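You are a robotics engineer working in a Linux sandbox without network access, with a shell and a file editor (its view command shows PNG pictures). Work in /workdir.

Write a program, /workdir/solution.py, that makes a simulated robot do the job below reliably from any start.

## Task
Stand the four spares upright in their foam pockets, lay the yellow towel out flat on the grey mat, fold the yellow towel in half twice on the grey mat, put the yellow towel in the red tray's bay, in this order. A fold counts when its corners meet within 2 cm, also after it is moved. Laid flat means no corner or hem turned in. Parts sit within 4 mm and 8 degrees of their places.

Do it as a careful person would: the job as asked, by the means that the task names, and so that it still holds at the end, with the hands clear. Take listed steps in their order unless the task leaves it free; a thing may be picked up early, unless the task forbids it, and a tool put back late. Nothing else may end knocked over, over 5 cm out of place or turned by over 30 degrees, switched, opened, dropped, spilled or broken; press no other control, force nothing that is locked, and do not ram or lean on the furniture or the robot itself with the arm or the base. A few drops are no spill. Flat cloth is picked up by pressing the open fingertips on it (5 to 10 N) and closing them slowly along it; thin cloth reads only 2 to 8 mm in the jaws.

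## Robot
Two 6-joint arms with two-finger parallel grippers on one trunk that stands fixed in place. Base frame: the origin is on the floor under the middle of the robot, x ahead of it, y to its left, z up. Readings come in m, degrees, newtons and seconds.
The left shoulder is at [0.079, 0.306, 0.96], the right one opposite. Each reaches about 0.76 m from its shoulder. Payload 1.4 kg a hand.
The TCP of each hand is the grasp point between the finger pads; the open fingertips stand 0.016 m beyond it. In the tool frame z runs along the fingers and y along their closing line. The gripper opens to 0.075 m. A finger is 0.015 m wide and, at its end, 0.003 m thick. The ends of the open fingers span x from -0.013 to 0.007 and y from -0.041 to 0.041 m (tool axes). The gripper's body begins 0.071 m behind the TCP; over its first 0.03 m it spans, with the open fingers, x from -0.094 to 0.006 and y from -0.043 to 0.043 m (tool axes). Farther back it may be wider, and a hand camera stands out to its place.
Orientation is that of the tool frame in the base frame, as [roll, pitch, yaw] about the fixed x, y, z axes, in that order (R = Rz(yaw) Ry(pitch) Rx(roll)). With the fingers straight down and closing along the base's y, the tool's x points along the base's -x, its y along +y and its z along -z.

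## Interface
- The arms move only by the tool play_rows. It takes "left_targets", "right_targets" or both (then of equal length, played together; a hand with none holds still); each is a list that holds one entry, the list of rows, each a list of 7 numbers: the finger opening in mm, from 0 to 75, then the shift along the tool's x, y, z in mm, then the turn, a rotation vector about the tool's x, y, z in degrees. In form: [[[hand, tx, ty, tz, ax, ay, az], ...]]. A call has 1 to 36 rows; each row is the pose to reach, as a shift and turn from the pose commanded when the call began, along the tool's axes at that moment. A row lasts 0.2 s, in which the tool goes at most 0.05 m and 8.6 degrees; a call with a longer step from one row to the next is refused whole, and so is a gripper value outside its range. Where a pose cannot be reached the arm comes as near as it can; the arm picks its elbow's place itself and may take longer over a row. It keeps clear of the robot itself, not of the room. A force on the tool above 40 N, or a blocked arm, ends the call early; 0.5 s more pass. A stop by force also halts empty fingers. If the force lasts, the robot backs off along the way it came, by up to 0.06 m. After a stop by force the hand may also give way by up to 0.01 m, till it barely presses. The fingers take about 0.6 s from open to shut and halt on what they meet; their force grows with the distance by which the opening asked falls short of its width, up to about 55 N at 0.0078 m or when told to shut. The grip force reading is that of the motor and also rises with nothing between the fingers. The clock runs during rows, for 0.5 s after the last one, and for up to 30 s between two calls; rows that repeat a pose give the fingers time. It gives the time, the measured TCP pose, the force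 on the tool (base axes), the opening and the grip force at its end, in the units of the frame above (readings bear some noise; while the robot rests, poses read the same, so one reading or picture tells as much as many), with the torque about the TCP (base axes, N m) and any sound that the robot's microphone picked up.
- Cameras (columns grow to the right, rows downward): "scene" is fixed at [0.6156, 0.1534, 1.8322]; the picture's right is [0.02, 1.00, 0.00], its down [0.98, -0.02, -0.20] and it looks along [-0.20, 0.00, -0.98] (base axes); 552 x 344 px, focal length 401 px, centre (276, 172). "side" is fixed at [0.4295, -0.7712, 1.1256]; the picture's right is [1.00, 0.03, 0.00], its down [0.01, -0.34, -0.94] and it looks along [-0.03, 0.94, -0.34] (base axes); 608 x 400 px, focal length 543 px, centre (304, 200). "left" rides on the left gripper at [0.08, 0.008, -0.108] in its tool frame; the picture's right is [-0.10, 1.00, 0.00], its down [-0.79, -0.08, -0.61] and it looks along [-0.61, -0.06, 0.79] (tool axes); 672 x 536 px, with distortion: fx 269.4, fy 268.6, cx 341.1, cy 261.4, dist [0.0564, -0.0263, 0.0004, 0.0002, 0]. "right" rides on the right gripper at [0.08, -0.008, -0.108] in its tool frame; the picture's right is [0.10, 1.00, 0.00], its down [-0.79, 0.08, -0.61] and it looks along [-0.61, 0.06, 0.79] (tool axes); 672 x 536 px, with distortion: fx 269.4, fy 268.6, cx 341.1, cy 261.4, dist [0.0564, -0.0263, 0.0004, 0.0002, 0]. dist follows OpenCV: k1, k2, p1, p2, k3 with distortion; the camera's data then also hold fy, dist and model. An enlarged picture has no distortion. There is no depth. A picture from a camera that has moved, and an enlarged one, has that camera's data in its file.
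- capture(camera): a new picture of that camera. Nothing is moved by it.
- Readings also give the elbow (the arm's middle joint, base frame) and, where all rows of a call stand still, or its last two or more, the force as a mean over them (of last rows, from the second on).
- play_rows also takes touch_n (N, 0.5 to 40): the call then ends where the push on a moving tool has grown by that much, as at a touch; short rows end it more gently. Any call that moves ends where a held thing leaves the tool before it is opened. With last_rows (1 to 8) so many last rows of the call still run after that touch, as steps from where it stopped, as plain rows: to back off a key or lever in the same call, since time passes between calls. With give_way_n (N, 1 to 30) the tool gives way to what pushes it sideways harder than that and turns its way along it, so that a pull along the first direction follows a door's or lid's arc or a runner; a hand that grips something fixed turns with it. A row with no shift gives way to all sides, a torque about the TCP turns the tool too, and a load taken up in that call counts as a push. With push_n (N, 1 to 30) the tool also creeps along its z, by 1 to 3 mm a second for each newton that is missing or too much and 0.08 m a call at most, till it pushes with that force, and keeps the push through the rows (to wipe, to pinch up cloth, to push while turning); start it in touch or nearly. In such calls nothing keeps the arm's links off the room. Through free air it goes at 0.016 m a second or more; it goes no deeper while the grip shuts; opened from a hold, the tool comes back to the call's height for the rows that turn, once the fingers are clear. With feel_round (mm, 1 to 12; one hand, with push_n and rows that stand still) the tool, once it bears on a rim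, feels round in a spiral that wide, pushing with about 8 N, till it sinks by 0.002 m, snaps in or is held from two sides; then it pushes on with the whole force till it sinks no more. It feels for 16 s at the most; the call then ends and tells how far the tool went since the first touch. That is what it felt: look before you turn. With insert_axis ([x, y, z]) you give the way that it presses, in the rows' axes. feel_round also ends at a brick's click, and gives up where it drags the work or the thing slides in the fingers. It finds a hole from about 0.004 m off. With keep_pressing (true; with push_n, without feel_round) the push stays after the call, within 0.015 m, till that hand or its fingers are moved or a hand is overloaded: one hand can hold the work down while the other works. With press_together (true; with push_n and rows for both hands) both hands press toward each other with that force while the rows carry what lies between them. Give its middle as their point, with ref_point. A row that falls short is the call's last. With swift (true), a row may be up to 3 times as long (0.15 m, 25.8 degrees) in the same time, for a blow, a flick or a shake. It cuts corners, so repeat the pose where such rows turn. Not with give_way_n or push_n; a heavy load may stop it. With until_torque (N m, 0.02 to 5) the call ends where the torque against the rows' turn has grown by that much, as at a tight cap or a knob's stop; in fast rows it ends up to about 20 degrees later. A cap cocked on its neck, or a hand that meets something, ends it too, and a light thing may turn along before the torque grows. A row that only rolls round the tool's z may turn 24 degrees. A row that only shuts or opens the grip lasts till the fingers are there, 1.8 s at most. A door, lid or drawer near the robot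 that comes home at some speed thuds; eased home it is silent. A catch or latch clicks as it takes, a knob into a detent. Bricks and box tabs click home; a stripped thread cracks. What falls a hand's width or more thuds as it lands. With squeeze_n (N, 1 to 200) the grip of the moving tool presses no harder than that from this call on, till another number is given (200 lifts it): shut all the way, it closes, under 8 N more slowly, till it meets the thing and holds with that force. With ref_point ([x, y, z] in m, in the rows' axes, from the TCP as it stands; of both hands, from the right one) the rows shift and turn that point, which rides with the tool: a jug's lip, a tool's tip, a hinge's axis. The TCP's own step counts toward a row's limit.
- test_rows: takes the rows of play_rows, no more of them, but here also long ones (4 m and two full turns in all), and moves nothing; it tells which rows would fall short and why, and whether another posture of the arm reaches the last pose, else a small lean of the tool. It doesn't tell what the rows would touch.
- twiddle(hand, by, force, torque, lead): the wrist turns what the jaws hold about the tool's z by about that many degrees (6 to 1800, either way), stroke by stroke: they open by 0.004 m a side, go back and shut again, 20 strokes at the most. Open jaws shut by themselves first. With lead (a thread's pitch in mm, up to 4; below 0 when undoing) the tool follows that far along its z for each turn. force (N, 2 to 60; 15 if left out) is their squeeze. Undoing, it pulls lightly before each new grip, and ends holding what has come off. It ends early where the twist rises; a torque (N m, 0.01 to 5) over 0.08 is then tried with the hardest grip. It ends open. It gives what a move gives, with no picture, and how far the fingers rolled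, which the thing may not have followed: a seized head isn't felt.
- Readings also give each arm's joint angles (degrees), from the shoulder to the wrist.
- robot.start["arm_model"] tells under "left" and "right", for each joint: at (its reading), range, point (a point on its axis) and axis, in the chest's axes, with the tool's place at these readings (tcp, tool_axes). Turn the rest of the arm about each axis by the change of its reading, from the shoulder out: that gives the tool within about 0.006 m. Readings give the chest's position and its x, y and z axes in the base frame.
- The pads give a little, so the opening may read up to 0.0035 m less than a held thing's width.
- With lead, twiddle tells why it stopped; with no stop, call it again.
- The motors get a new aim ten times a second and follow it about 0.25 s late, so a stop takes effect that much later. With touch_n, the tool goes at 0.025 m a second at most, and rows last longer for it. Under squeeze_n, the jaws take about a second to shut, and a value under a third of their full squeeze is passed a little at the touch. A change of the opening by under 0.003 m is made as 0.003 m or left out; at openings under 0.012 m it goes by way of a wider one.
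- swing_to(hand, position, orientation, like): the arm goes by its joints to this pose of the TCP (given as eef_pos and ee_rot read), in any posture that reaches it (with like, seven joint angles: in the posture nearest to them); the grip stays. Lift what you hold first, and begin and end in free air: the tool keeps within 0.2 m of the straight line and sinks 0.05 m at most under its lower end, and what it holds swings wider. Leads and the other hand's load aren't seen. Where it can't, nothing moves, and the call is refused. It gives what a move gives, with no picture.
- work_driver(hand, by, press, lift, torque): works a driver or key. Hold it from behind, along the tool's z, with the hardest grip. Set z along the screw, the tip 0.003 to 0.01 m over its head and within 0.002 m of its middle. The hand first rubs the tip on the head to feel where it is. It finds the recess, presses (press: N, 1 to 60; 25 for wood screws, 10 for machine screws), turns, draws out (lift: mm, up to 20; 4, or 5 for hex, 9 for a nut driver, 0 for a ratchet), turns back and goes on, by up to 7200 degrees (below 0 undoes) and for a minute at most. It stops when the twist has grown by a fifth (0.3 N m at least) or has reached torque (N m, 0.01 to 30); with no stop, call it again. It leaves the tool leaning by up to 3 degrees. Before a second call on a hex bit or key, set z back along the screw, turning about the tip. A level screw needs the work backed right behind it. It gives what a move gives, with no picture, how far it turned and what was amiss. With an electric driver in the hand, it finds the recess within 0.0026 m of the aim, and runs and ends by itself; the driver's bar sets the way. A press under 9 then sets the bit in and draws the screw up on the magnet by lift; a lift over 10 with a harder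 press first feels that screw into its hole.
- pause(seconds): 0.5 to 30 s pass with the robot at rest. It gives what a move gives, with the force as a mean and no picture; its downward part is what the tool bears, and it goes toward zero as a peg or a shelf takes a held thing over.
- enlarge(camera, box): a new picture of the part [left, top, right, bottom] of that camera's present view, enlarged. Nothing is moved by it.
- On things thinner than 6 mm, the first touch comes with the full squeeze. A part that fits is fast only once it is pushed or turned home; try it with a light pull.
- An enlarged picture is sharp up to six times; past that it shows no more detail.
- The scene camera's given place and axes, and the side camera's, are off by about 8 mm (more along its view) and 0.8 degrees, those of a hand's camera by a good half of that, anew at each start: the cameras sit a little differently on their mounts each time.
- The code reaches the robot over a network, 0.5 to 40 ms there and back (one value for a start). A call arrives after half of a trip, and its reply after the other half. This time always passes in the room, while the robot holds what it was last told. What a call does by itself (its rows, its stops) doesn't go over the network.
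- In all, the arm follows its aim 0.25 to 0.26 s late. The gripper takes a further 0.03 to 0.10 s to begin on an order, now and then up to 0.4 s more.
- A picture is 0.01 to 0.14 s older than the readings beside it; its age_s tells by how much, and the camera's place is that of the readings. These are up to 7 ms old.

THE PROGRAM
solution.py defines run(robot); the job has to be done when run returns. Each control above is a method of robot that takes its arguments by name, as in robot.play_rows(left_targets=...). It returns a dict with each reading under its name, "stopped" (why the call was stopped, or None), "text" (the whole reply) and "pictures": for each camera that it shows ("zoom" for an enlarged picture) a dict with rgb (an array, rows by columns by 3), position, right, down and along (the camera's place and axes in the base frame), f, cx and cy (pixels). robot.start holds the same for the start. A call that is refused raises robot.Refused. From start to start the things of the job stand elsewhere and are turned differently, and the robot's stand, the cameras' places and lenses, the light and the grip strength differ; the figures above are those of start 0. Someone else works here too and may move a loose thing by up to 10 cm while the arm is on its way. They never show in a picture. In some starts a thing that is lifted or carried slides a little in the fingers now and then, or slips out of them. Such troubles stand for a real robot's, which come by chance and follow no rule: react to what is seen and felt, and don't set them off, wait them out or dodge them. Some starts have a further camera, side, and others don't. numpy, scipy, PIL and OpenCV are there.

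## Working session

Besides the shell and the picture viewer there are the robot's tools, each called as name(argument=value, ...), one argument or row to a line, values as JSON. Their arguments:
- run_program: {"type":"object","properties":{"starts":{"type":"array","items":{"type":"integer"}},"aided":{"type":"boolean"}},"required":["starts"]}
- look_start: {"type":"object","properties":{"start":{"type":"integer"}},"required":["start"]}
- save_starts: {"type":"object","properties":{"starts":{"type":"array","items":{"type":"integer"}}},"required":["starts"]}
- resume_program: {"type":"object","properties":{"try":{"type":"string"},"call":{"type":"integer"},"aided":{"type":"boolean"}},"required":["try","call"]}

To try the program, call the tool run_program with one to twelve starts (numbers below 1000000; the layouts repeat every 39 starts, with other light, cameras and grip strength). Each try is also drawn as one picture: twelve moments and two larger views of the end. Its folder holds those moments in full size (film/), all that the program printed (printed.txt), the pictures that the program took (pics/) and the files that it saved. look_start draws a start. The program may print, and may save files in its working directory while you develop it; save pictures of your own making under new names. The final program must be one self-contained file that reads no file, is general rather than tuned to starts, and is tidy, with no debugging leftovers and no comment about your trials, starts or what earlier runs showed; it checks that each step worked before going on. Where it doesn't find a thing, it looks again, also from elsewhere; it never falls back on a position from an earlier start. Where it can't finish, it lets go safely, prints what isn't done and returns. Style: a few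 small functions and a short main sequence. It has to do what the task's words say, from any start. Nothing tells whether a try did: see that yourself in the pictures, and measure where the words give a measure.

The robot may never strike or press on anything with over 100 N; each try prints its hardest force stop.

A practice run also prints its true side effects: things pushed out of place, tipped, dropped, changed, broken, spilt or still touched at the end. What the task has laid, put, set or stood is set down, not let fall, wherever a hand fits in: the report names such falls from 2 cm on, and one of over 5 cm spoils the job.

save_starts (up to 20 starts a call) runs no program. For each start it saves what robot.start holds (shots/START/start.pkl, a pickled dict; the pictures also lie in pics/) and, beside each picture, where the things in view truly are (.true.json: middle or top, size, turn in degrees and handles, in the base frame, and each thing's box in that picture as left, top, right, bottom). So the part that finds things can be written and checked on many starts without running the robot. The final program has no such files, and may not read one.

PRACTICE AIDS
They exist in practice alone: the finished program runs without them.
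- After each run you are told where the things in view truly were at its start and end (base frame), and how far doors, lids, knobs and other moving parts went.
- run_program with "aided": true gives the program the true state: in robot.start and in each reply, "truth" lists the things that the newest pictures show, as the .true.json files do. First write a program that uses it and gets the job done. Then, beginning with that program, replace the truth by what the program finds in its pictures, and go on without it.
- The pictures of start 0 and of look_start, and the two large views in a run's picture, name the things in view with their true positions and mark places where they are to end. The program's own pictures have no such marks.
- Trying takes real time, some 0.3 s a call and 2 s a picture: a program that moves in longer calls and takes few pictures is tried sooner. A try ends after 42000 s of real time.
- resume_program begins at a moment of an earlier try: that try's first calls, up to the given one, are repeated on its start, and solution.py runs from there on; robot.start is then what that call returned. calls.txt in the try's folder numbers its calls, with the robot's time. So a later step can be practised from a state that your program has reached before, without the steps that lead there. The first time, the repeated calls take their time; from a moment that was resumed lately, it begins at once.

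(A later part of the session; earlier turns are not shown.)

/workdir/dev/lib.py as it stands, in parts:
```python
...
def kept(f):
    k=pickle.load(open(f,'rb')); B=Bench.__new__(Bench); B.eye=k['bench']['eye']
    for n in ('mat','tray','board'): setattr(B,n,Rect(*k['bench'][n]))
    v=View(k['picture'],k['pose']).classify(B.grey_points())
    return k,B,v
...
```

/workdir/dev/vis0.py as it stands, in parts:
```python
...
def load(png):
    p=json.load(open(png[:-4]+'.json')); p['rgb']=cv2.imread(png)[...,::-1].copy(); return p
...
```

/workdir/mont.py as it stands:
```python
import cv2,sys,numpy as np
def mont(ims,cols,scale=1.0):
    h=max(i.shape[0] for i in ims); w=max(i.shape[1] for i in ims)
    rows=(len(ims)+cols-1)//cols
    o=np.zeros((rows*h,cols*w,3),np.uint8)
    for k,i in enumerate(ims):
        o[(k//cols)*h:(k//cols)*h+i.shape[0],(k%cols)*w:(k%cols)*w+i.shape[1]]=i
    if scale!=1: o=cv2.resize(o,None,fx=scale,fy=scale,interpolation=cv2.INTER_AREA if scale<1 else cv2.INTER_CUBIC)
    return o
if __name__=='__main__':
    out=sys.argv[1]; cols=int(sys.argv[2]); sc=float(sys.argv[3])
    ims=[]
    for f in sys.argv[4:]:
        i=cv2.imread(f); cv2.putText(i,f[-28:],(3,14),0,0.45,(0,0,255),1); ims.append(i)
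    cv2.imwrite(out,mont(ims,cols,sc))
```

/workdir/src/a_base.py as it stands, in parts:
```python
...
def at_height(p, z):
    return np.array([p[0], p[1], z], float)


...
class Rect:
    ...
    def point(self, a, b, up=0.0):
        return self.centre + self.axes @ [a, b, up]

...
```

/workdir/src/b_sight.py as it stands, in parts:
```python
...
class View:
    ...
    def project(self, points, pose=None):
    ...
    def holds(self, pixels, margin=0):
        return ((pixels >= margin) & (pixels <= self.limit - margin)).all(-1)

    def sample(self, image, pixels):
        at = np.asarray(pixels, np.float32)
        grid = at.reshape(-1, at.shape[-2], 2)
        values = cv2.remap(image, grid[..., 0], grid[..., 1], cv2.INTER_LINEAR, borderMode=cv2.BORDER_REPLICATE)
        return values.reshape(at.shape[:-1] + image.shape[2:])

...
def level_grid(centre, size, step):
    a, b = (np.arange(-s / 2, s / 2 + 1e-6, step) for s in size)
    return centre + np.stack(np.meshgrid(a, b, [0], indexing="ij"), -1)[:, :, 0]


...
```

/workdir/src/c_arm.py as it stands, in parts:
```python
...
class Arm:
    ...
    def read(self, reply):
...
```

```bash
cd /workdir; cat src/f_outline.py src/g_cloth.py
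```

```text
# ---------------------------------------------------------------- the towel's outline

TOWEL_SIZE = (0.275, 0.37)
LAYER = 0.003


class Corner:
    """A point of the outline, the two edges that leave it, and how far it is from a crisp right angle."""

    def __init__(self, point, edges, flaw):
        self.point, self.edges, self.flaw = point, edges, flaw
        self.inward = unit(edges[0] + edges[1])


class Outline:
    """The outline of the towel in a view, as points every 2 mm, anticlockwise."""

    def __init__(self, view, height=TABLE + LAYER):
        mask = cv2.morphologyEx((view.classes == YELLOW).astype(np.uint8), cv2.MORPH_OPEN, np.ones((3, 3)))
        mask = cv2.resize(cv2.GaussianBlur(mask * 255, (0, 0), 0.7), None, fx=3, fy=3)
        contours = cv2.findContours((mask > 128).astype(np.uint8), cv2.RETR_EXTERNAL, cv2.CHAIN_APPROX_NONE)[0]
        if not contours:
            raise Trouble("the towel is not in view")
        pixels = (max(contours, key=cv2.contourArea)[:, 0] - 1) / 3
        ring = ndimage.gaussian_filter1d(view.on_level(pixels, height), 2, axis=0, mode="wrap")
        area = np.cross(ring, np.roll(ring, -1, 0))[:, 2].sum() / 2
        ring, self.area = ring[::int(np.sign(area))], abs(area)
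        way = np.r_[0, np.cumsum(np.linalg.norm(np.diff(ring, axis=0), axis=1))]
        self.points = np.transpose([np.interp(np.arange(0, way[-1], 0.002), way, c) for c in ring.T])
        self.view, self.centre = view, self.points.mean(0)

    def corners(self):
        """The outline's jutting points, the crispest first."""
        def edge(sign):
            near, middle, far = (np.roll(self.points, -sign * k, 0) for k in (3, 11, 20))
            along = (far - near) / np.linalg.norm(far - near, axis=1, keepdims=True).clip(1e-6)
            return along, sum(np.abs(np.cross(along, p - near)[:, 2]) for p in (middle, self.points))

        (ahead, bend_ahead), (behind, bend_behind) = edge(1), edge(-1)
        angle = np.arctan2(np.cross(ahead, behind)[:, 2], (ahead * behind).sum(1)) % (2 * np.pi)
        flaw = np.abs(angle - np.pi / 2) / 0.3 + (bend_ahead + bend_behind) / 0.006
        best = (flaw == ndimage.minimum_filter1d(flaw, 21, mode="wrap")) & (angle < 2.6)
        found = [Corner(self.points[i], (ahead[i], behind[i]), flaw[i]) for i in np.flatnonzero(best)]
        return sorted(found, key=lambda corner: corner.flaw)

    def tip(self, outward):
        return self.points[(self.points @ outward).argmax()]

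    def nearest(self, point):
        return self.points[np.linalg.norm(self.points - point, axis=1).argmin()]

    def box(self):
        """The smallest rectangle round the outline, with its first axis nearest to x."""
        centre, size, degrees = cv2.minAreaRect(self.points[:, :2].astype(np.float32) * 1000)
        quarters = round(degrees / 90)
        size = np.roll(size, quarters) / 1000
        return Rect([*np.divide(centre, 1000), self.centre[2]], np.radians(degrees - 90 * quarters), size)

    def exposure(self, corner, edge):
        """How much of the hem that leaves a corner along this edge can be followed in the picture, from 0 to 1."""
        along, aside = np.arange(0.02, 0.2, 0.002), np.arange(-22, 23) * 0.001
        grid = corner.point + along[:, None, None] * edge + aside[None, :, None] * np.cross(Z, edge)
        tone = self.view.sample(self.view.tone, self.view.project(grid))
        shade = ndimage.gaussian_filter(tone[..., 2] + 0.3 * tone[..., 1], (2.5, 0.5))
        line, step = np.abs(shade - ndimage.median_filter(shade, (1, 13))), np.abs(np.gradient(shade, axis=1))
        total = -300 * np.abs(aside)
        for i, evidence in enumerate(np.minimum(np.maximum(line, 2 * step) / 0.07, 1)):
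            total = evidence + (np.maximum(total, ndimage.maximum_filter1d(total, 3) - 0.3) if i % 2 else total)
        return total.max() / len(along)


# ---------------------------------------------------------------- taking cloth

INSET = 0.014  # how far from a corner its hem is pinched


class Pinch:
    """A way to take a hem: one finger on the mat outside it, the other pressing on the cloth, tab beyond it.

    The hand's camera is to point to the side of camera if it can. In a steady pinch the hand follows the
    closing, so that the pressing finger keeps its place and shifts no layer of the cloth."""

    def __init__(self, rig, hand, hem, inward, camera=None, layers=1, tab=0.024, steady=False, cost=0.0):
        arm, gap = rig.arm[hand], 0.011
        self.hand, self.tab, self.steady, self.opening, self.cost = hand, tab, steady, tab + gap, np.inf
        self.hem, self.inward = at_height(hem, TABLE), unit(at_height(inward, 0))
        self.hem[2] = floor = float(heights(rig.bench, self.hem + 0.01 * self.inward))
        camera = arm.base - self.hem if camera is None else camera
        ways = []
        for closing in (self.inward, -self.inward):
            for pitch in np.radians([0, 8, -8, 16, -16, 24, -24, 32, -32, 40]):
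                for lean in np.radians([0, 6, 12]):
                    wrong_side = hand_down(closing)[:, 0] @ camera < 0
                    ways.append((cost + abs(pitch) + 3 * lean + wrong_side, closing, pitch, lean))
        for price, closing, pitch, lean in sorted(ways, key=lambda way: way[0]):
            lean += np.arctan2(layers * LAYER, tab)
            R = turn(np.cross(self.inward, Z) * lean) @ hand_down(closing, pitch)
            height = floor + np.sin(lean) * self.opening / 2 + abs(np.sin(pitch)) * 0.008
            pose = at_height(self.hem + self.inward * (tab - gap) / 2, height), R
            if headroom(rig.bench, pose, self.opening, rig.things) > 0.002 and arm.reaches(pose):
                self.cost, self.pose, self.closing = price, pose, closing
                break


def hem_pinch(rig, hand, corner, edge, **options):
    """The pinch of one of a corner's edges, close to the corner."""
    inward = corner.inward - edge * (corner.inward @ edge)
    return Pinch(rig, hand, corner.point + INSET * edge, inward, **options)


def corner_pinch(rig, hand, corner):
    """The easiest way for this hand to take the corner."""
    ways = [Pinch(rig, hand, corner.point, corner.inward, tab=0.03)]
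    if ways[0].cost > 0.3:
        ways += [hem_pinch(rig, hand, corner, edge, cost=0.15) for edge in corner.edges]
    return min(ways, key=lambda pinch: pinch.cost)


def holds_cloth(arm):
    return arm.opening == 0 and arm.width > 0.0009


def check_hold(rig, hands):
    if not all(holds_cloth(rig.arm[hand]) for hand in hands):
        raise Trouble("the towel is not in the fingers")


def close_on_cloth(rig, pinches, force=7.0):
    """Presses the open fingers down and closes them slowly."""
    steps = int((max(pinch.opening for pinch in pinches) - 0.014) / 0.004) + 1
    press = np.r_[0.5, 0.85, np.linspace(0.9, 1.1, steps + 4)][:, None] * -force * Z
    paths, openings = {}, {}
    for pinch in pinches:
        arm, (p, R) = rig.arm[pinch.hand], pinch.pose
        low = at_height(p, min(p[2], arm.pose[0][2]) - 0.0015)
        widths = np.r_[[pinch.opening] * 2, np.linspace(pinch.opening, 0.014, steps + 1), 0, 0, 0]
        follow = pinch.steady * (pinch.opening - np.maximum(widths, 0.006)) / 2
        paths[pinch.hand] = [arm.true.solve((low + s * pinch.inward, R), arm.q, arm.true.range) for s in follow]
        openings[pinch.hand] = widths
    rig.play(paths, openings, {hand: press for hand in paths})
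    rig.grip(list(paths), 0.0)


def take(rig, *pinches):
    """Carries out pinches and lifts the cloth a little."""
    if any(pinch.cost == np.inf for pinch in pinches):
        raise Trouble("the towel's hem cannot be reached")
    hands = [pinch.hand for pinch in pinches]

    def above(height):
        return {pinch.hand: (pinch.pose[0] + height * Z, pinch.pose[1]) for pinch in pinches}

    for pinch in pinches:
        rig.arm[pinch.hand].opening = pinch.opening
        note("pinch", pinch.hand, pinch.hem, pinch.inward, round(pinch.cost, 2), pinch.steady, pinch.tab)  #dbg
    rig.travel(above(0.06))
    for hand in hands:
        rig.look(hand)
    rig.move(above(0.02), step=0.025)
    rig.settle(above(0.02), 0.003, 1)
    if any(norm(rig.arm[hand].pose[0] - goal[0]) > 0.012 for hand, goal in above(0.02).items()):
        raise Trouble("the hand did not get to the towel's hem")
    rig.move(above(0.0), step=0.007)
    if LOOKS and pinches[0].steady: [rig.look(hand) for hand in hands]  #dbg
    close_on_cloth(rig, pinches)
    if LOOKS and pinches[0].steady: [rig.look(hand) for hand in hands]; glance(rig, "closed")  #dbg
    rig.move({p.hand: (rig.arm[p.hand].pose[0] + 0.03 * Z + 0.018 * p.inward, p.pose[1]) for p in pinches}, 0.015)
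    if not all(holds_cloth(rig.arm[hand]) for hand in hands):
        rig.move(above(0.012), step=0.015)
        let_go(rig, {pinch.hand: -pinch.inward for pinch in pinches})
        raise Trouble("the pinch missed the towel")


def carry(rig, ways, step=0.03):
    rig.move(ways, step)
    check_hold(rig, ways)


def let_go(rig, outward):
    """Opens the hands a little and takes them up and outward, so that the ends that they held lie down."""
    rig.grip(list(outward), max(rig.arm[hand].width for hand in outward) + 0.013)
    ways = {}
    for hand, direction in outward.items():
        p, R = rig.arm[hand].pose[0], rig.arm[hand].aim[1]
        ways[hand] = [(p + out * direction + up * Z, R) for out, up in ((0.008, 0.014), (0.02, 0.035), (0.02, 0.06))]
    rig.move(ways, step=0.015)


def put_down(rig):
    """Lowers whatever part of the towel is still held onto the middle of the mat, and lets go."""
    holding = [hand for hand in HANDS if holds_cloth(rig.arm[hand])]
    for hand in holding[:1]:
        rig.grip([OTHER[hand]], 0.03)
        rig.park([OTHER[hand]])
        (p, R), goal = rig.arm[hand].pose, work_centre(rig) + 0.08 * SIDE[hand] * Y
        rig.move({hand: [(at_height(p, max(p[2], TABLE + 0.25)), R), (work_centre(rig) + 0.25 * Z, R),
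                         (goal + 0.025 * Z, R)]})
        let_go(rig, {hand: SIDE[hand] * Y})


def work_centre(rig):
    """Where the towel is to lie: on the mat, between the tray and the board, as near the robot as there is room."""
    bench = rig.bench
    near = max(0.30, bench.mat.corners()[:, 0].min() + 0.02)
    y = (bench.tray.corners()[:, 1].max() + bench.board.corners()[:, 1].min()) / 2
    return np.array([near + TOWEL_SIZE[0] / 2, y, TABLE])


def see_towel(rig, free=HANDS):
    """Parks the free hands and finds the towel's outline, first in a wide view and then in a close one."""
    rig.park(free)
    centre = Outline(rig.overview(work_centre(rig), 0.5)).box().centre
    outline = Outline(rig.overview(centre, 0.26))
    report(rig, outline)  #dbg
    return outline
```

```bash
cd /workdir; cat src/h_towel.py solution.py dev/aid.py
```

```text
# ---------------------------------------------------------------- spreading the towel

DIAGONAL = norm(TOWEL_SIZE)


def take_any_corner(rig, outline, tried):
    """Takes the crispest corner that a hand can reach and that has not been tried; returns the hand."""
    for corner in outline.corners()[:8]:
        if all(norm(corner.point - point) > 0.02 for point in tried):
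            pinches = [corner_pinch(rig, hand, corner) for hand in HANDS]
            pinch = min(pinches, key=lambda way: way.cost + 0.5 * (way.hand == "left"))
            if pinch.cost < np.inf:
                tried.append(corner.point)
                take(rig, pinch)
                tried.clear()
                return pinch.hand
    tried.clear()
    raise Trouble("no corner of the towel can be reached")


def take_second_corner(rig, holder, choose):
    """While one hand holds the towel, the other takes the corner that choose finds; tells whether it did."""
    for _ in range(3):
        corner = choose(see_towel(rig, [OTHER[holder]]))
        pinch = corner and corner_pinch(rig, OTHER[holder], corner)
        if not pinch or pinch.cost == np.inf:
            break
        try:
            take(rig, pinch)
            return True
        except Trouble as trouble:
            note("TROUBLE", trouble)  #dbg
            check_hold(rig, [holder])
    note("TROUBLE no second corner")  #dbg
    return False


def take_lowest_corner(rig, holder):
    """Hangs the towel from one hand, trails its lowest corner on the mat, and takes that with the other."""
    arm, way = rig.arm[holder], unit([0.22, 0.26 * SIDE[holder], 0])
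    start = work_centre(rig) - 0.09 * X - 0.14 * SIDE[holder] * Y
    start[1] += SIDE[holder] * max(0.0, norm((start - arm.base)[:2]) - 0.62) * 1.2
    R = hand_down(way * SIDE[holder])
    rise = [(at_height(arm.pose[0], max(arm.pose[0][2], TABLE + 0.12)), arm.aim[1]),
            (at_height(work_centre(rig), TABLE + 0.3), R), (start + (DIAGONAL + 0.015) * Z, R)]
    trail = [(start + a * way + (DIAGONAL - b) * Z, R) for a, b in ((0.08, 0.04), (0.2, 0.13), (0.36, 0.31))]
    rig.park([OTHER[holder]])
    carry(rig, {holder: rise}, step=0.04)
    carry(rig, {holder: trail})
    return take_second_corner(rig, holder, lambda outline: min(
        outline.corners(), key=lambda corner: corner.point @ way + 0.015 * min(corner.flaw, 4)))


def long_hem(outline, end):
    """The corner whose long hem runs to this end of the towel's diagonal, with that hem's exposure."""
    found = [(0.0, None)]
    for corner in outline.corners():
        line = at_height(end - corner.point, 0)
        edge = max(corner.edges, key=lambda e: e @ line)
        if corner.flaw < 3 and 0.28 < norm(line) < 0.41 and edge @ unit(line) > 0.9 and line[0] > 0.08:
            found.append((outline.exposure(corner, edge), corner))
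    note("hems", end, [(round(s, 2), c.point[:2].round(3).tolist()) for s, c in found[1:]])  #dbg
    return max(found, key=lambda pair: pair[0])


def take_upper_flap(rig, line):
    """Lays down the towel that hangs by its diagonal, and changes one grip for the corner of the upper flap.

    Returns the hand that kept its grip, and whether the other has the corner."""
    line.lay(0.2, 0.055, lean=0.35)
    outline = see_towel(rig, [])
    holder = max(HANDS, key=lambda hand: long_hem(outline, rig.arm[hand].pose[0])[0])
    rig.grip([OTHER[holder]], 0.03)
    return holder, take_second_corner(rig, holder, lambda seen: long_hem(seen, rig.arm[holder].pose[0])[1])


def take_long_side(rig, outline):
    """Takes both ends of a long side if the towel lies nearly open; tells whether it did."""
    corners, pairs = outline.corners() if outline.area > 0.65 * np.prod(TOWEL_SIZE) else [], []
    for a in corners:
        for b in corners:
            line = a.point - b.point
            if line[1] > 0.15 and -0.07 < norm(line) - TOWEL_SIZE[1] < 0.02:
                along = {"left": max(a.edges, key=lambda e: -e @ line), "right": max(b.edges, key=lambda e: e @ line)}
                if min(-along["left"] @ unit(line), along["right"] @ unit(line)) > 0.88:
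                    pinches = [hem_pinch(rig, hand, corner, along[hand], camera=-along[hand])
                               for hand, corner in zip(HANDS, (a, b))]
                    pairs.append((a.flaw + b.flaw + 3 * sum(pinch.cost for pinch in pinches), pinches))
    cost, pinches = min(pairs, key=lambda pair: pair[0], default=(np.inf, None))
    if cost < 12:
        take(rig, *pinches)
    return cost < 12


class Line:
    """The towel hanging from both hands, pulled taut between them."""

    def __init__(self, rig):
        self.rig, self.centre = rig, work_centre(rig) - TOWEL_SIZE[0] / 2 * X
        line = rig.arm["left"].pose[0] - rig.arm["right"].pose[0]
        square = turn(Z * (np.pi / 2 - bearing(line)))
        self.turns = {hand: hand_down(square @ rig.arm[hand].aim[1][:, 1]) for hand in HANDS}
        self.span, top = max(0.2, norm(line) - 0.02), TOWEL_SIZE[0] + 0.02
        rising = {hand: (at_height(arm.pose[0], max(arm.pose[0][2], TABLE + 0.12)), arm.aim[1])
                  for hand, arm in rig.arm.items()}
        carry(rig, {hand: [rising[hand], self.pose(hand, -0.02, top)] for hand in HANDS})
        while self.span < DIAGONAL and self.gap() > self.span - 0.011:
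            self.span += 0.022
            carry(rig, {hand: self.pose(hand, -0.02, top) for hand in HANDS})
        note("stretch", round(self.span, 3), round(self.gap(), 3))  #dbg
        self.span = self.gap() - 0.003

    def gap(self):
        return norm(self.rig.arm["left"].pose[0] - self.rig.arm["right"].pose[0])

    def pose(self, hand, ahead, height, lean=0.0):
        place = self.centre + [ahead, SIDE[hand] * self.span / 2, height]
        return place, turn(-SIDE[hand] * lean * X) @ self.turns[hand]

    def lay(self, depth, end_height, lean=0.0):
        """Draws the hands away from the robot and down, so that cloth of this depth settles behind them."""
        way = [(-0.05, depth + 0.02), (0.01, depth - 0.015), (0.55 * depth, 0.48 * depth),
               (depth - 0.02, 0.022 + end_height, lean), (depth, end_height, lean)]
        carry(self.rig, {hand: [self.pose(hand, *point) for point in way] for hand in HANDS})


def find_long_side(rig, holder):
    """From a hold anywhere on the towel, works on until the hands hold a long side; returns its line."""
    for _ in range(6):
        if not take_lowest_corner(rig, holder):
            continue
        line = Line(rig)
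        if line.span > 0.39:
            holder, taken = take_upper_flap(rig, line)
            if not taken:
                continue
            line = Line(rig)
        if 0.315 < line.span < 0.385:
            return line
        rig.grip([holder], 0.03)
        holder = OTHER[holder]
    raise Trouble("no long side of the towel was found")


def spread_towel(rig, outline, tried):
    """Hangs the towel up by a long side and lays it out on the mat."""
    line = Line(rig) if take_long_side(rig, outline) else find_long_side(rig, take_any_corner(rig, outline, tried))
    line.lay(TOWEL_SIZE[0] - 0.02, 0.008)
    let_go(rig, {hand: X for hand in HANDS})


def lies_flat(rig, outline):
    """Whether the towel shows as its full rectangle, with four crisp corners, on the mat and square to the robot."""
    box, corners = outline.box(), outline.corners()[:4]
    missing = max(min(norm(corner.point - point) for corner in corners) for point in box.corners())
    note("flat?", box.size, round(np.degrees(box.yaw), 1), round(outline.area / np.prod(TOWEL_SIZE), 3), round(missing, 4), [round(c.flaw, 1) for c in corners], rig.bench.mat.outside(outline.points).max().round(4), box.centre - work_centre(rig))  #dbg
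    return (outline.area > 0.985 * np.prod(TOWEL_SIZE) and missing < 0.017 and corners[-1].flaw < 1.7
            and abs(box.yaw) < 0.14 and np.abs(box.size - TOWEL_SIZE - 0.006).max() < 0.014
            and rig.bench.mat.outside(outline.points).max() < 0.003)


# ---------------------------------------------------------------- folding and stowing

def fold_over(rig, outline, across, sides, inset, layers, tab, flop):
    """Takes a hem near the corner on each hand's side, and lays these corners on the ones across from them."""
    pinches, corners = [], {}
    for hand, side in sides.items():
        start, end = corners[hand] = outline.tip(side - across), outline.tip(side + across)
        pinches.append(Pinch(rig, hand, outline.nearest(start - inset * side), end - start, layers=layers, tab=tab,
                             camera=side if len(sides) == 2 else None, steady=True))
    take(rig, *pinches)
    lifted, ways, ends = Outline(rig.overview(work_centre(rig), 0.24)), {}, {}
    glance(rig, "lifted")  #dbg
    for pinch in pinches:
        side, (start, end) = sides[pinch.hand], corners[pinch.hand]
        if norm(lifted.tip(side + across) - end) < 0.025:
            end = lifted.tip(side + across)
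        a, R = pinch.hem + tab * pinch.inward, hand_down(pinch.closing)
        b = a + end - start - (2 * (a - start) @ pinch.inward + flop) * pinch.inward + 0.002 * (len(sides) - 1) * side
        arc = ((0.2, 0.26), (0.5, 0.43), (0.78, 0.27), (0.95, 0.14))
        ways[pinch.hand] = [(a + (b - a) * along + norm(b - a) * up * Z, R) for along, up in arc]
        ends[pinch.hand] = b + (0.005 + 2 * layers * LAYER) * Z, R
        note("FOLD", pinch.hand, "start", rel(rig, start), "end", rel(rig, corners[pinch.hand][1]), rel(rig, end), "a", rel(rig, a), "b", rel(rig, b), "w", rig.arm[pinch.hand].width)  #dbg
    carry(rig, ways, step=0.025)
    for hand in ends:
        rig.look(hand)
    carry(rig, ends, step=0.01)
    rig.settle(ends, 0.004, 1)
    if LOOKS: [rig.look(hand) for hand in ends]; glance(rig, "placed")  #dbg
    let_go(rig, {pinch.hand: pinch.inward for pinch in pinches})


def fold_away(rig, outline):
    """Folds the near long side onto the far one."""
    ahead, left, _ = outline.box().axes.T
    fold_over(rig, outline, ahead, {"left": left, "right": -left}, INSET, 1, P["tab1"], 0.005)


def fold_across(rig, outline):
    """Folds the left end of the strip onto the right one."""
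    ahead, left, _ = outline.box().axes.T
    fold_over(rig, outline, -left, {"left": ahead}, P["inset2"], 2, P["tab2"], 0.004)


def stow(rig, outline):
    """Takes the folded towel by its near edge and lays it in the bay."""
    box, bay = outline.box(), rig.bench.bay
    pinch = Pinch(rig, "right", box.point(-box.size[0] / 2, 0), box.axes[:, 0], -Y, 4, P["tab3"], steady=True)
    take(rig, pinch)
    R, depth = hand_down(turn(Z * (bay.yaw - box.yaw)) @ pinch.closing), box.size[0] - pinch.tab
    high, near = depth + 0.055, pinch.tab - box.size[0] / 2
    carry(rig, {"right": [(pinch.hem + [0.075, 0, 0.08], R), (pinch.hem + [0.11, 0, high], R),
                          (bay.point(near + depth - 0.01, 0, high), R)]}, step=0.025)
    if LOOKS: rig.look("right"); glance(rig, "hanging")  #dbg
    way = ((depth - 0.02, depth + 0.01), (0.55 * depth, 0.75 * depth), (0.015, 0.04), (0, 0.02))
    carry(rig, {"right": [(bay.point(near + a, 0, up), R) for a, up in way]}, step=0.02)
    if LOOKS: rig.look("right"); glance(rig, "placed")  #dbg
    let_go(rig, {"right": -bay.axes[:, 0]})
import glob
for _f in sorted(glob.glob('/workdir/src/[a-z]_*.py'))+['/workdir/dev/aid.py']: exec(compile(open(_f).read(),_f,'exec'))
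NAMES=['small solder reel','flux jar','crimp box','white run capacitor']
def aim(rig,hand,p,twist=0.0):
    arm=rig.arm[hand]; out=unit(at_height(p-arm.base,0)); r=norm((p-arm.base)[:2])
    return p,turn(np.cross(out,Z)*max(0,(r-0.46)*3.7))@hand_down(turn(Z*twist)@np.cross(Z,out))
def collect(rig):
    B=rig.bench; M=B.mat.centre; rig.park()
    rig.overview(M+(-0.03,0.28,0),0.25); rig.overview(B.tray.point(-0.135,0),0.13)
    pos={n:true_part(rig,n)[0] for n in NAMES}
    for n in NAMES: rig.overview(pos[n],0.09)
    for i,n in enumerate(NAMES):
        goal={'left':aim(rig,'left',pos[n]+0.1*Z,(-0.5,0.5,0,0)[i])}
        if i<2: goal['right']=aim(rig,'right',at_height(B.tray.point(-0.135,(-0.05,0.05)[i]),0.85+0.02*i),(-1.2,-1.5)[i])
        rig.travel(goal)
        v=rig.look('left'); rig.enlarge('left',v,pos[n],0.06)
        if i<2: v=rig.look('right'); rig.enlarge('right',v,B.tray.point(-0.135,(-0.05,0.05)[i]),0.08)
def run(robot):
    global P
    k=which(robot); rig=Rig(robot); rig.get_bearings(); collect(rig)
    if k not in (6,9,16,19,2,7,14,17): return
    rng=np.random.default_rng(k); tried=[]
    while rig.t<400:
        try:
            o=see_towel(rig)
            if not lies_flat(rig,o): spread_towel(rig,o,tried); continue
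            P=dict(tab1=rng.choice([0.014,0.018]),inset2=rng.choice([0.04,0.06]),tab2=rng.choice([0.02,0.026]),tab3=rng.choice([0.028,0.036])); note('PARAMS',P)
            fold_away(rig,o); fold_across(rig,see_towel(rig)); stow(rig,see_towel(rig)); see_towel(rig); note('STOWED')
        except Trouble as e: note('TROUBLE',e); put_down(rig)
LOOKS=True
def which(robot):
    import glob,json
    f=robot.start['pictures']['scene']['position']
    for d in glob.glob('/workdir/shots/*/pics/000_scene.json'):
        if np.allclose(json.load(open(d))['position'],f,atol=1e-4): return int(d.split('/')[3])
def to_bench(rig,P):
    M=np.array(rig.truth['grey mat']['top']); return rig.bench.mat.centre+(np.array(P)-M)@rig.bench.mat.axes.T
def report(rig,o):
    b=o.box(); s=f"box {(b.size*1000).round()} at {((b.centre-rig.bench.mat.centre)[:2]*1000).round()} yaw {np.degrees(b.yaw):.1f} area {o.area/np.prod(TOWEL_SIZE):.3f}"
    t=getattr(rig,'truth',{}).get('yellow towel')
    if t:
        C=to_bench(rig,t['own_corners']); s+=f" TRUE {np.round((C-rig.bench.mat.centre)*1000).astype(int).tolist()} open {t['lies_open']} d01,12,23,30,02,13={[round(1000*norm((C[i]-C[j])[:2])) for i,j in ((0,1),(1,2),(2,3),(3,0),(0,2),(1,3))]}"
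    note('TOWEL',rig.kept,rig.t,s)
def rel(rig,p): return np.round((p-rig.bench.mat.centre)*1000).astype(int).tolist()
def glance(rig,tag):
    rig.call('enlarge',camera='scene',box=[0,0,*rig.scene['rgb'].shape[1::-1]])
    t=getattr(rig,'truth',{}).get('yellow towel')
    if t: note('GLANCE',tag,rig.t,rel(rig,to_bench(rig,t['own_corners'])),{h:(rel(rig,a.pose[0]),a.width) for h,a in rig.arm.items() if a.opening==0})
def true_part(rig,name):
    t=rig.truth[name]; return to_bench(rig,t['centre']),t
```

```bash
cd /workdir; cat dev/lib.py dev/show.py dev/top.py dev/crop.py dev/fake.py dev/t5.py; ls runs/013_start6 | head -50; python3 -c "
import json
for t in json.load(open('shots/3/pics/000_scene.true.json')): print(t)
" | cut -c1-700
```

```text
import sys,glob,json,re,pickle; sys.path[:0]=['/workdir/dev','/workdir']
for _f in sorted(glob.glob('/workdir/src/[a-z]_*.py')): exec(compile(open(_f).read(),_f,'exec'))
from mont import mont
from vis0 import load,truth
np.set_printoptions(precision=4,suppress=True,linewidth=200)
def note(*a): pass
PAL={GREY:(128,128,128),DARK:(30,30,30),WHITE:(255,255,255),WOOD:(130,180,220),RED:(0,0,255),PALE:(150,200,120),YELLOW:(0,220,255),GREEN:(0,160,0),BLUE:(255,60,0)}
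def paint(v):
    im=np.zeros(v.rgb.shape,np.uint8)
    for k,c in PAL.items(): im[v.classes==k]=c
    return im
def bgr(v): return v.rgb[...,::-1].astype(np.uint8).copy()
def dots(im,uv,c=(255,0,255),r=1,s=1):
    for u in np.asarray(uv).reshape(-1,2): cv2.circle(im,(int(((u[0]+.5)*s-.5)*16),int(((u[1]+.5)*s-.5)*16)),int(16*r),c,-1,cv2.LINE_AA,4)
    return im
class Obj: pass
def kept(f):
    k=pickle.load(open(f,'rb')); B=Bench.__new__(Bench); B.eye=k['bench']['eye']
    for n in ('mat','tray','board'): setattr(B,n,Rect(*k['bench'][n]))
    v=View(k['picture'],k['pose']).classify(B.grey_points())
    return k,B,v
def gain(im): return np.clip(im*min(3,230/np.percentile(im,99)),0,255).astype(np.uint8)
def own_corners(k,B):
    M=np.array(k['truth']['grey mat']['top']); return B.mat.centre+(np.array(k['truth']['yellow towel']['own_corners'])-M)@B.mat.axes.T
import sys,pickle,glob,cv2,numpy as np
sys.path[:0]=['/workdir']
from mont import mont
def show(d,ids,cols=4,size=400,out='v/a.png',gain=True):
    ims=[]
    for f in sorted(glob.glob(d+'/v*.pkl')):
        n=int(f.split('/v')[-1][:3]); tag=f.split('_')[-1][:-4]
        if n in ids or tag in ids:
            k=pickle.load(open(f,'rb')); im=k['picture']['rgb'][...,::-1].copy()
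            if gain: im=np.clip(im*min(3,230/np.percentile(im,99)),0,255).astype(np.uint8)
            im=cv2.resize(im,None,fx=size/im.shape[1],fy=size/im.shape[1],interpolation=cv2.INTER_AREA)
            cv2.putText(im,f"{d.split('start')[-1]}:{n} {tag} t={k['t']}",(3,14),0,0.45,(0,0,255),1); ims.append(im)
    return ims
if __name__=='__main__':
    cols=int(sys.argv[1]); size=int(sys.argv[2]); ims=[]
    for spec in sys.argv[3:]:
        d,ids=spec.split(':'); ids=[int(i) if i.isdigit() else i for i in ids.split(',')]
        ims+=show('runs/'+d,ids,size=size)
    cv2.imwrite('v/a.png',mont(ims,cols))
exec(open('/workdir/dev/lib.py').read())
def top(f,size=330,marks=True,span=0.56,centre=None):
    k,B,v=kept(f); c=B.mat.centre.copy(); c[0]=max(0.30,c[0]-0.205)+0.14; c[2]=TABLE+0.004
    if centre is not None: c=centre(k,B)
    h=int(size*0.72); g=level_grid(c,(span*0.72,span),span/size)[:h,:size]
    im=gain(v.sample(v.rgb,v.project(g))[...,::-1]).copy()
    px=lambda p:(int((p[1]-g[0,0,1])/span*size),int((p[0]-g[0,0,0])/span*size))
    if marks and k['truth']:
        for i,p in enumerate(own_corners(k,B)): cv2.circle(im,px(p),2,(255,0,0),-1); cv2.putText(im,str(i),(px(p)[0]+3,px(p)[1]-2),0,0.4,(255,0,0),1)
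    for hd,a in k['arms'].items():
        if a['width']<0.02: cv2.circle(im,px(a['pose'][0]),3,(0,0,255),-1)
    cv2.putText(im,f.split('start')[-1].split('_')[0],(3,12),0,0.45,(255,255,255),1)
    return im
if __name__=='__main__':
    ims=[]; close=sys.argv[1].endswith('c')
    for spec in sys.argv[3:]:
        d,ids=spec.split(':')
        for i in ids.split(','):
            f=glob.glob(f'runs/{d}/v{int(i):03d}*.pkl')[0]
            ims.append(top(f,int(sys.argv[2]),span=0.3,centre=lambda k,B:at_height(Outline(kept(f)[2]).box().centre,TABLE+0.008)) if close else top(f,int(sys.argv[2])))
    cv2.imwrite('v/a.png',mont(ims,int(sys.argv[1].rstrip('c'))))
exec(open('/workdir/dev/lib.py').read())
ims=[]; cols=int(sys.argv[1]); half=int(sys.argv[2]); size=int(sys.argv[3])
for spec in sys.argv[4:]:
    d,ids=spec.split(':')
    for i in ids.split(','):
        f=glob.glob(f'runs/{d}/v{int(i):03d}_*.pkl')[0]; k,B,v=kept(f); h=f.split('_')[-1][:-4]; p,R=k['arms'][h]['pose']
        u=v.project(p).round().astype(int); s=size/(2*half); M=np.float32([[s,0,size/2-s*u[0]],[0,s,size/2-s*u[1]]])
        im=cv2.warpAffine(gain(bgr(v)),M,(size,size),flags=cv2.INTER_CUBIC); w=k['arms'][h]['width']
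        for q in (p+R[:,1]*w/2,p-R[:,1]*w/2): dots(im,v.project(q)@M[:,:2].T+M[:,2],(0,0,255),2)
        if k['truth'] and 'yellow towel' in k['truth']: dots(im,v.project(own_corners(k,B))@M[:,:2].T+M[:,2],(255,0,0),2)
        cv2.putText(im,f"{d.split('start')[-1]}:{i} {h} w={w*1000:.1f}",(3,14),0,0.45,(255,255,255),1); ims.append(im)
cv2.imwrite('v/a.png',mont(ims,cols))
exec(open('/workdir/dev/lib.py').read())
exec(open('/workdir/dev/aid.py').read()); LOOKS=False
VERB=[0]
def note(*a):
    if VERB[0] or not str(a[0]).startswith('   '): print(*a)
class Fake:
    def __init__(s,k):
        s.start=pickle.load(open(f'/workdir/shots/{k}/start.pkl','rb')); s.t=0; s.w={h:0.075 for h in HANDS}; s.rig=None; s.maxspan=1; s.pos={}
    def play_rows(s,**kw):
        r={'stopped':None}; n=0
        for h in HANDS:
            a=s.rig.arm[h]
            if h not in s.pos: s.pos[h]=[a.command,a.q.copy()]
            if h+'_targets' in kw:
                rows=np.array(kw[h+'_targets'][0]); n=len(rows); assert n<=36
                d=np.diff(np.vstack([np.zeros(7),rows]),axis=0); assert np.linalg.norm(d[:,1:4],axis=1).max()<50.01 and np.linalg.norm(d[:,4:],axis=1).max()<8.7*1.6,'step'
                (p,R),q=s.pos[h]; tcp=p-FINGERTIP*R[:,2]; row=rows[-1]; R2=R@turn(np.radians(row[4:])); pose=(tcp+R@row[1:4]/1000+FINGERTIP*R2[:,2],R2)
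                qq=q
                for row in rows:
                    R3=R@turn(np.radians(row[4:])); qc=a.stated.solve((tcp+R@row[1:4]/1000+FINGERTIP*R3[:,2],R3),qq,a.stated.range); qq=qc
                    q=np.clip(q,qc-a.sag-SLACK+BACKLASH,qc-a.sag+SLACK-BACKLASH)
                s.pos[h]=[pose,q]; s.w[h]=max(row[0]/1000,0.003)
            q=s.pos[h][1]; p,R=a.stated.pose(q)[0]; ang=np.zeros(7); ang[JOINTS]=np.degrees(q)
            r.update({h+'_eef_pos':p-FINGERTIP*R[:,2],h+'_ee_rot':Rotation.from_matrix(R).as_euler('xyz',degrees=True),h+'_joint angles':ang,h+'_grip_width':s.w[h],h+'_gripper_force':50,h+'_force':[0,0,0]})
        s.t+=0.2*n+0.5; r['t']=round(s.t,1); return r
def true_bench(k):
    T=truth(k); B=Bench.__new__(Bench); B.eye=None
    B.mat=Rect(T['grey mat']['top'],0,MAT_SIZE); B.tray=Rect(at_height(T['red call-out tray']['centre'],TRAY_RIM),0,TRAY_SIZE); B.board=Rect(at_height(T['narrow spares board']['centre'],BOARD_TOP),np.radians(T['narrow spares board']['yaw']+90),BOARD_SIZE)
    return B,T
def fake_rig(k):
    f=Fake(k); rig=Rig(f); f.rig=rig; rig.bench,rig.T=true_bench(k); rig.look=lambda h:None; rig.overview=lambda *a:None; rig.kept=0; rig.t=0
    move=rig.move
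    def mv(ways,*a,**kw):
        r=move(ways,*a,**kw)
        for h,w in ways.items():
            for g in (w if isinstance(w,list) else [w]):
                p,R=rig.arm[h].nearest(g)
                if norm(p-g[0])>0.003: print('  UNREACHED',h,g[0],round(norm(p-g[0]),3))
        return r
    rig.move=mv
    return rig
exec(open('/workdir/dev/fake.py').read())
RealOutline=Outline; SH=[None]
def Outline(view,height=0):
    P=SH[0]; P=np.array(P() if callable(P) else P); P=np.c_[P[:,:2],np.full(len(P),TABLE+LAYER)]; o=RealOutline.__new__(RealOutline); ring=np.vstack([P,P[:1]])
    a=np.cross(P,np.roll(P,-1,0))[:,2].sum()/2; ring=ring[::int(np.sign(a))]; o.area=abs(a)
    way=np.r_[0,np.cumsum(np.linalg.norm(np.diff(ring,axis=0),axis=1))]; o.points=np.transpose([np.interp(np.arange(0,way[-1],0.002),way,c) for c in ring.T]); o.centre=o.points.mean(0); o.exposure=lambda c,e:np.random.rand(); return o
P=dict(tab1=0.016,inset2=0.05,tab2=0.022,tab3=0.03)
def glance(*a): pass
spans=[]
def kite():
    h=[h for h in HANDS if holds_cloth(rig.arm[h])][0]; sg=SIDE[h]; tip=rig.arm[h].pose[0][:2]-0.3*unit([0.22,0.26*sg])
    return tip+np.array([(0,0),(0,.1),(.1,.2),(.15,.15),(.1,0)])*[1,sg]
gap0=Line.gap
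def gap(s):
    if not hasattr(s,'lim'): s.lim=spans.pop(0)
    return min(gap0(s),s.lim)
Line.gap=gap
tu=take_upper_flap
def take_upper_flap(rig,line):
    SH[0]=w+np.array([(.06,-.22),(.06,.22),(-.15,.07),(-.1,.0),(-.15,-.07)]); return tu(rig,line)
tl=take_lowest_corner
def take_lowest_corner(rig,h):
    SH[0]=kite; return tl(rig,h)
for k in map(int,sys.argv[1:]):
    rig=fake_rig(k); M=rig.bench.mat.centre[:2]; W=work_centre(rig); w=W[:2]; print('=====',k,M,W)
    spans[:]=[0.23,0.46,0.35,0.35]
    try:
        for shape,f in ((M+np.array([(-.028,-.164),(-.02,-.09),(0.02,0),(0,.08),(-.1,.07),(-.12,0),(-.1,-.15)]),lambda r,o:spread_towel(r,o,[])),(Rect(W,0.2,(.275,.37)).corners(),lambda r,o:spread_towel(r,o,[])),(Rect(W,0.02,(.28,.378)).corners(),fold_away),(Rect(W+(.07,0,0),0.02,(.14,.378)).corners(),fold_across),(Rect(W+(.07,-.09,0),0.02,(.14,.19)).corners(),stow)):
            SH[0]=shape; f(rig,see_towel(rig))
    except Trouble as e: print('END',e)
    print('time',rig.t)
calls.txt
film
film.png
log.txt
pics
printed.txt
solution.py
v001_left.pkl
v002_right.pkl
v003_left.pkl
v004_right.pkl
v005_left.pkl
v006_right.pkl
v007_zoom.pkl
v008_zoom.pkl
v009_zoom.pkl
v010_zoom.pkl
v011_zoom.pkl
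v012_zoom.pkl
v013_left.pkl
v014_near.pkl
v015_right.pkl
v016_near.pkl
v017_left.pkl
v018_near.pkl
v019_right.pkl
v020_near.pkl
v021_left.pkl
v022_near.pkl
v023_left.pkl
v024_near.pkl
v025_zoom.pkl
v026_zoom.pkl
v027_right.pkl
v028_zoom.pkl
v029_zoom.pkl
v030_left.pkl
v031_zoom.pkl
v032_zoom.pkl
v033_right.pkl
v034_zoom.pkl
v035_zoom.pkl
v036_left.pkl
v037_zoom.pkl
v038_zoom.pkl
v039_zoom.pkl
v040_zoom.pkl
v041_zoom.pkl
v042_zoom.pkl
v043_zoom.pkl
time_s
things
```

```bash
cd /workdir; python3 -c "
import json
for t in json.load(open('shots/3/pics/000_scene.true.json'))['things']: print(t)
" | cut -c1-900; python3 dev/show.py 4 480 013_start6:7,8,14,16 013_start3:7,8,18,20 013_start21:7,8,24,16; cat runs/013_start6/calls.txt | head -30
```

```text
{'name': 'small solder reel', 'centre': [0.539, 0.468, 0.761], 'size': [0.036, 0.036, 0.034], 'yaw': -106.0, 'tilt': 0, 'foot_top_z': [0.744, 0.778], 'box': [419, 215, 440, 233]}
{'name': 'flux jar', 'centre': [0.553, 0.398, 0.761], 'size': [0.042, 0.042, 0.034], 'yaw': -51.0, 'tilt': 0, 'foot_top_z': [0.744, 0.778], 'box': [387, 220, 410, 240]}
{'name': 'crimp box', 'centre': [0.297, 0.384, 0.76], 'size': [0.028, 0.052, 0.032], 'yaw': 148.0, 'tilt': 0, 'foot_top_z': [0.744, 0.776], 'box': [373, 112, 401, 134]}
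{'name': 'white run capacitor', 'centre': [0.492, 0.336, 0.75], 'size': [0.03, 0.03, 0.056], 'yaw': 5.0, 'tilt': 90, 'foot_top_z': [0.731, 0.769], 'box': [356, 196, 383, 211]}
{'name': 'yellow towel', 'centre': [0.426, 0.121, 0.758], 'corners': [[0.465, 0.237, 0.741], [0.347, 0.186, 0.745], [0.428, -0.026, 0.743], [0.462, -0.029, 0.738]], 'top_z': 0.808, 'own_corners': [[0.442, 0.208, 0.738], [0.499, 0.115, 0.739], [0.462, -0.029, 0.738], [0.478, 0.184, 0.765]], 'lies_open': 0.26, 'box': [210, 138, 325, 210]}
{'name': 'grey mat', 'top': [0.49, 0.135, 0.735], 'size': [0.7, 0.45], 'yaw': -90.0}
{'name': "red tray's bay", 'top': [0.507, -0.195, 0.739], 'size': [0.22, 0.266], 'yaw': -90.0}
{'name': 'red call-out tray', 'centre': [0.465, -0.195, 0.75], 'size': [0.23, 0.36, 0.03], 'yaw': -90.0, 'tilt': 0, 'foot_top_z': [0.735, 0.765], 'box': [76, 113, 193, 270]}
{'name': 'narrow spares board', 'centre': [0.441, 0.432, 0.739], 'size': [0.13, 0.32, 0.009], 'yaw': -89.0, 'tilt': 0, 'foot_top_z': [0.735, 0.744], 'box': [376, 118, 443, 254]}
1 4.4 s play_rows
2 4.4 s capture
3 10.8 s play_rows
4 10.8 s capture
5 10.9 s capture
6 13.1 s play_rows
7 13.2 s capture
8 13.2 s capture
9 15.0 s play_rows
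10 15.1 s capture
11 15.2 s capture
12 19.3 s play_rows
13 19.3 s enlarge
14 19.4 s enlarge
15 19.4 s enlarge
16 19.4 s enlarge
17 19.5 s enlarge
18 19.5 s enlarge
19 24.1 s play_rows
20 24.1 s capture
21 24.2 s enlarge
22 24.2 s capture
23 24.3 s enlarge
24 28.9 s play_rows
25 28.9 s capture
26 28.9 s enlarge
27 29.0 s capture
28 29.0 s enlarge
29 32.2 s play_rows
30 32.2 s capture
```

View /workdir/v/a.png

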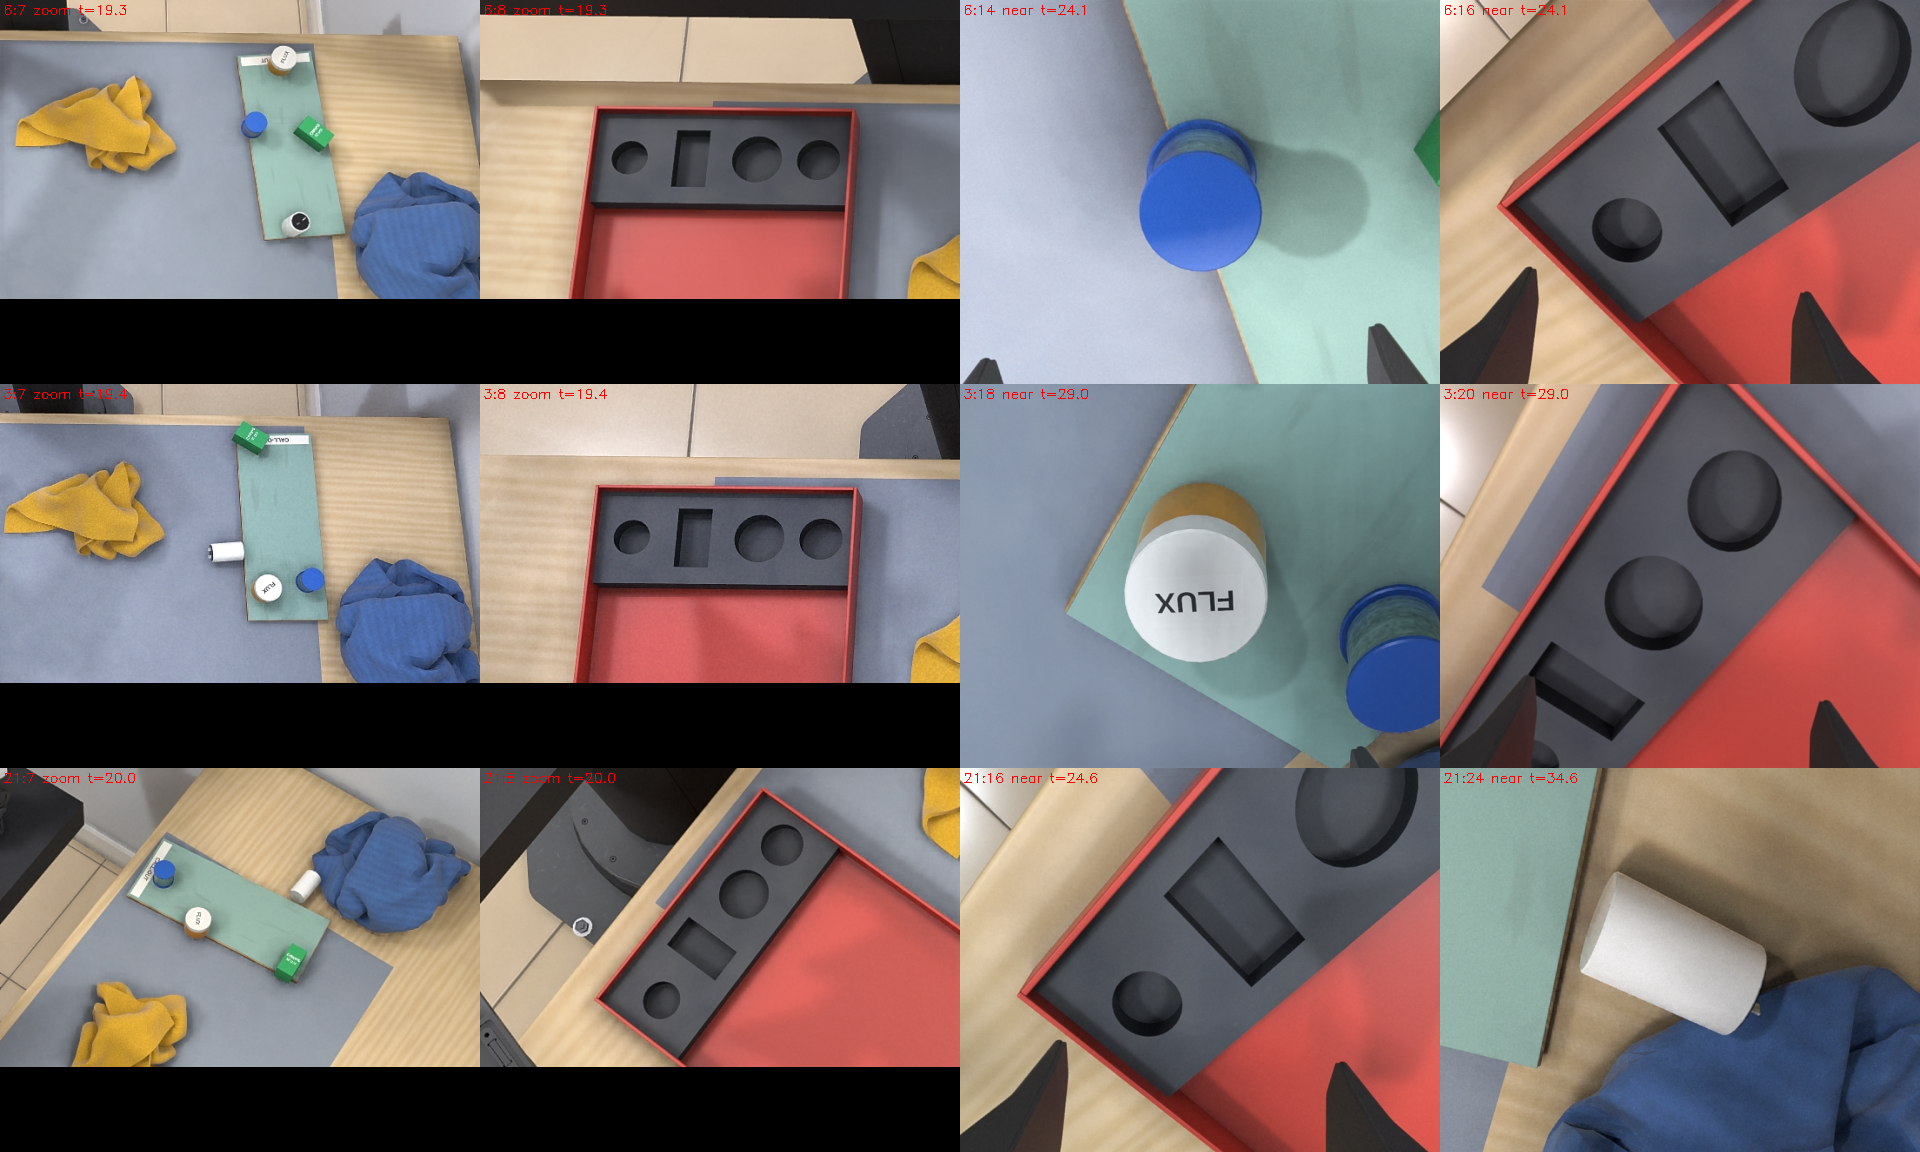

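```bash
cd /workdir; cat > dev/t9.py <<'EOF'
exec(open('/workdir/dev/lib.py').read())
ims=[]
for k in (6,9,16,19,2,7,14,17,3,13,21,22):
    for n in (8,16,20):
        f=glob.glob(f'runs/013_start{k}/v{n:03d}_*.pkl')[0]; K,B,v=kept(f)
        g=level_grid(np.zeros(3),(0.11,0.24),0.0004)@B.tray.axes.T+at_height(B.tray.point(-0.135,0),0.757)
        uv=v.project(g); im=v.sample(v.rgb,uv)*v.holds(uv)[...,None]
        im=np.clip(im[...,::-1]*110/np.median(im[v.holds(uv)][:,1]),0,255).astype(np.uint8).copy()
        cv2.putText(im,f"{k}:{n}",(3,14),0,0.5,(0,255,0),1); ims.append(im)
cv2.imwrite('v/a.png',mont(ims[:18],3)); cv2.imwrite('v/b.png',mont(ims[18:],3))
EOF
python3 dev/t9.py; python3 -c "
import json
for k in (0,3,7):
  d=json.load(open(f'shots/{k}/pics/000_scene.true.json')); print(d.keys(), [ (t['name']) for t in d['things']])
"; cat runs/013_start6/printed.txt | tail -30 | cut -c1-600
```

```text
dict_keys(['time_s', 'things']) ['small solder reel', 'flux jar', 'crimp box', 'white run capacitor', 'yellow towel', 'grey mat', "red tray's bay", 'narrow spares board', 'red call-out tray']
dict_keys(['time_s', 'things']) ['small solder reel', 'flux jar', 'crimp box', 'white run capacitor', 'yellow towel', 'grey mat', "red tray's bay", 'red call-out tray', 'narrow spares board']
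dict_keys(['time_s', 'things']) ['small solder reel', 'flux jar', 'crimp box', 'white run capacitor', 'yellow towel', 'grey mat', "red tray's bay", 'red call-out tray', 'narrow spares board']
```

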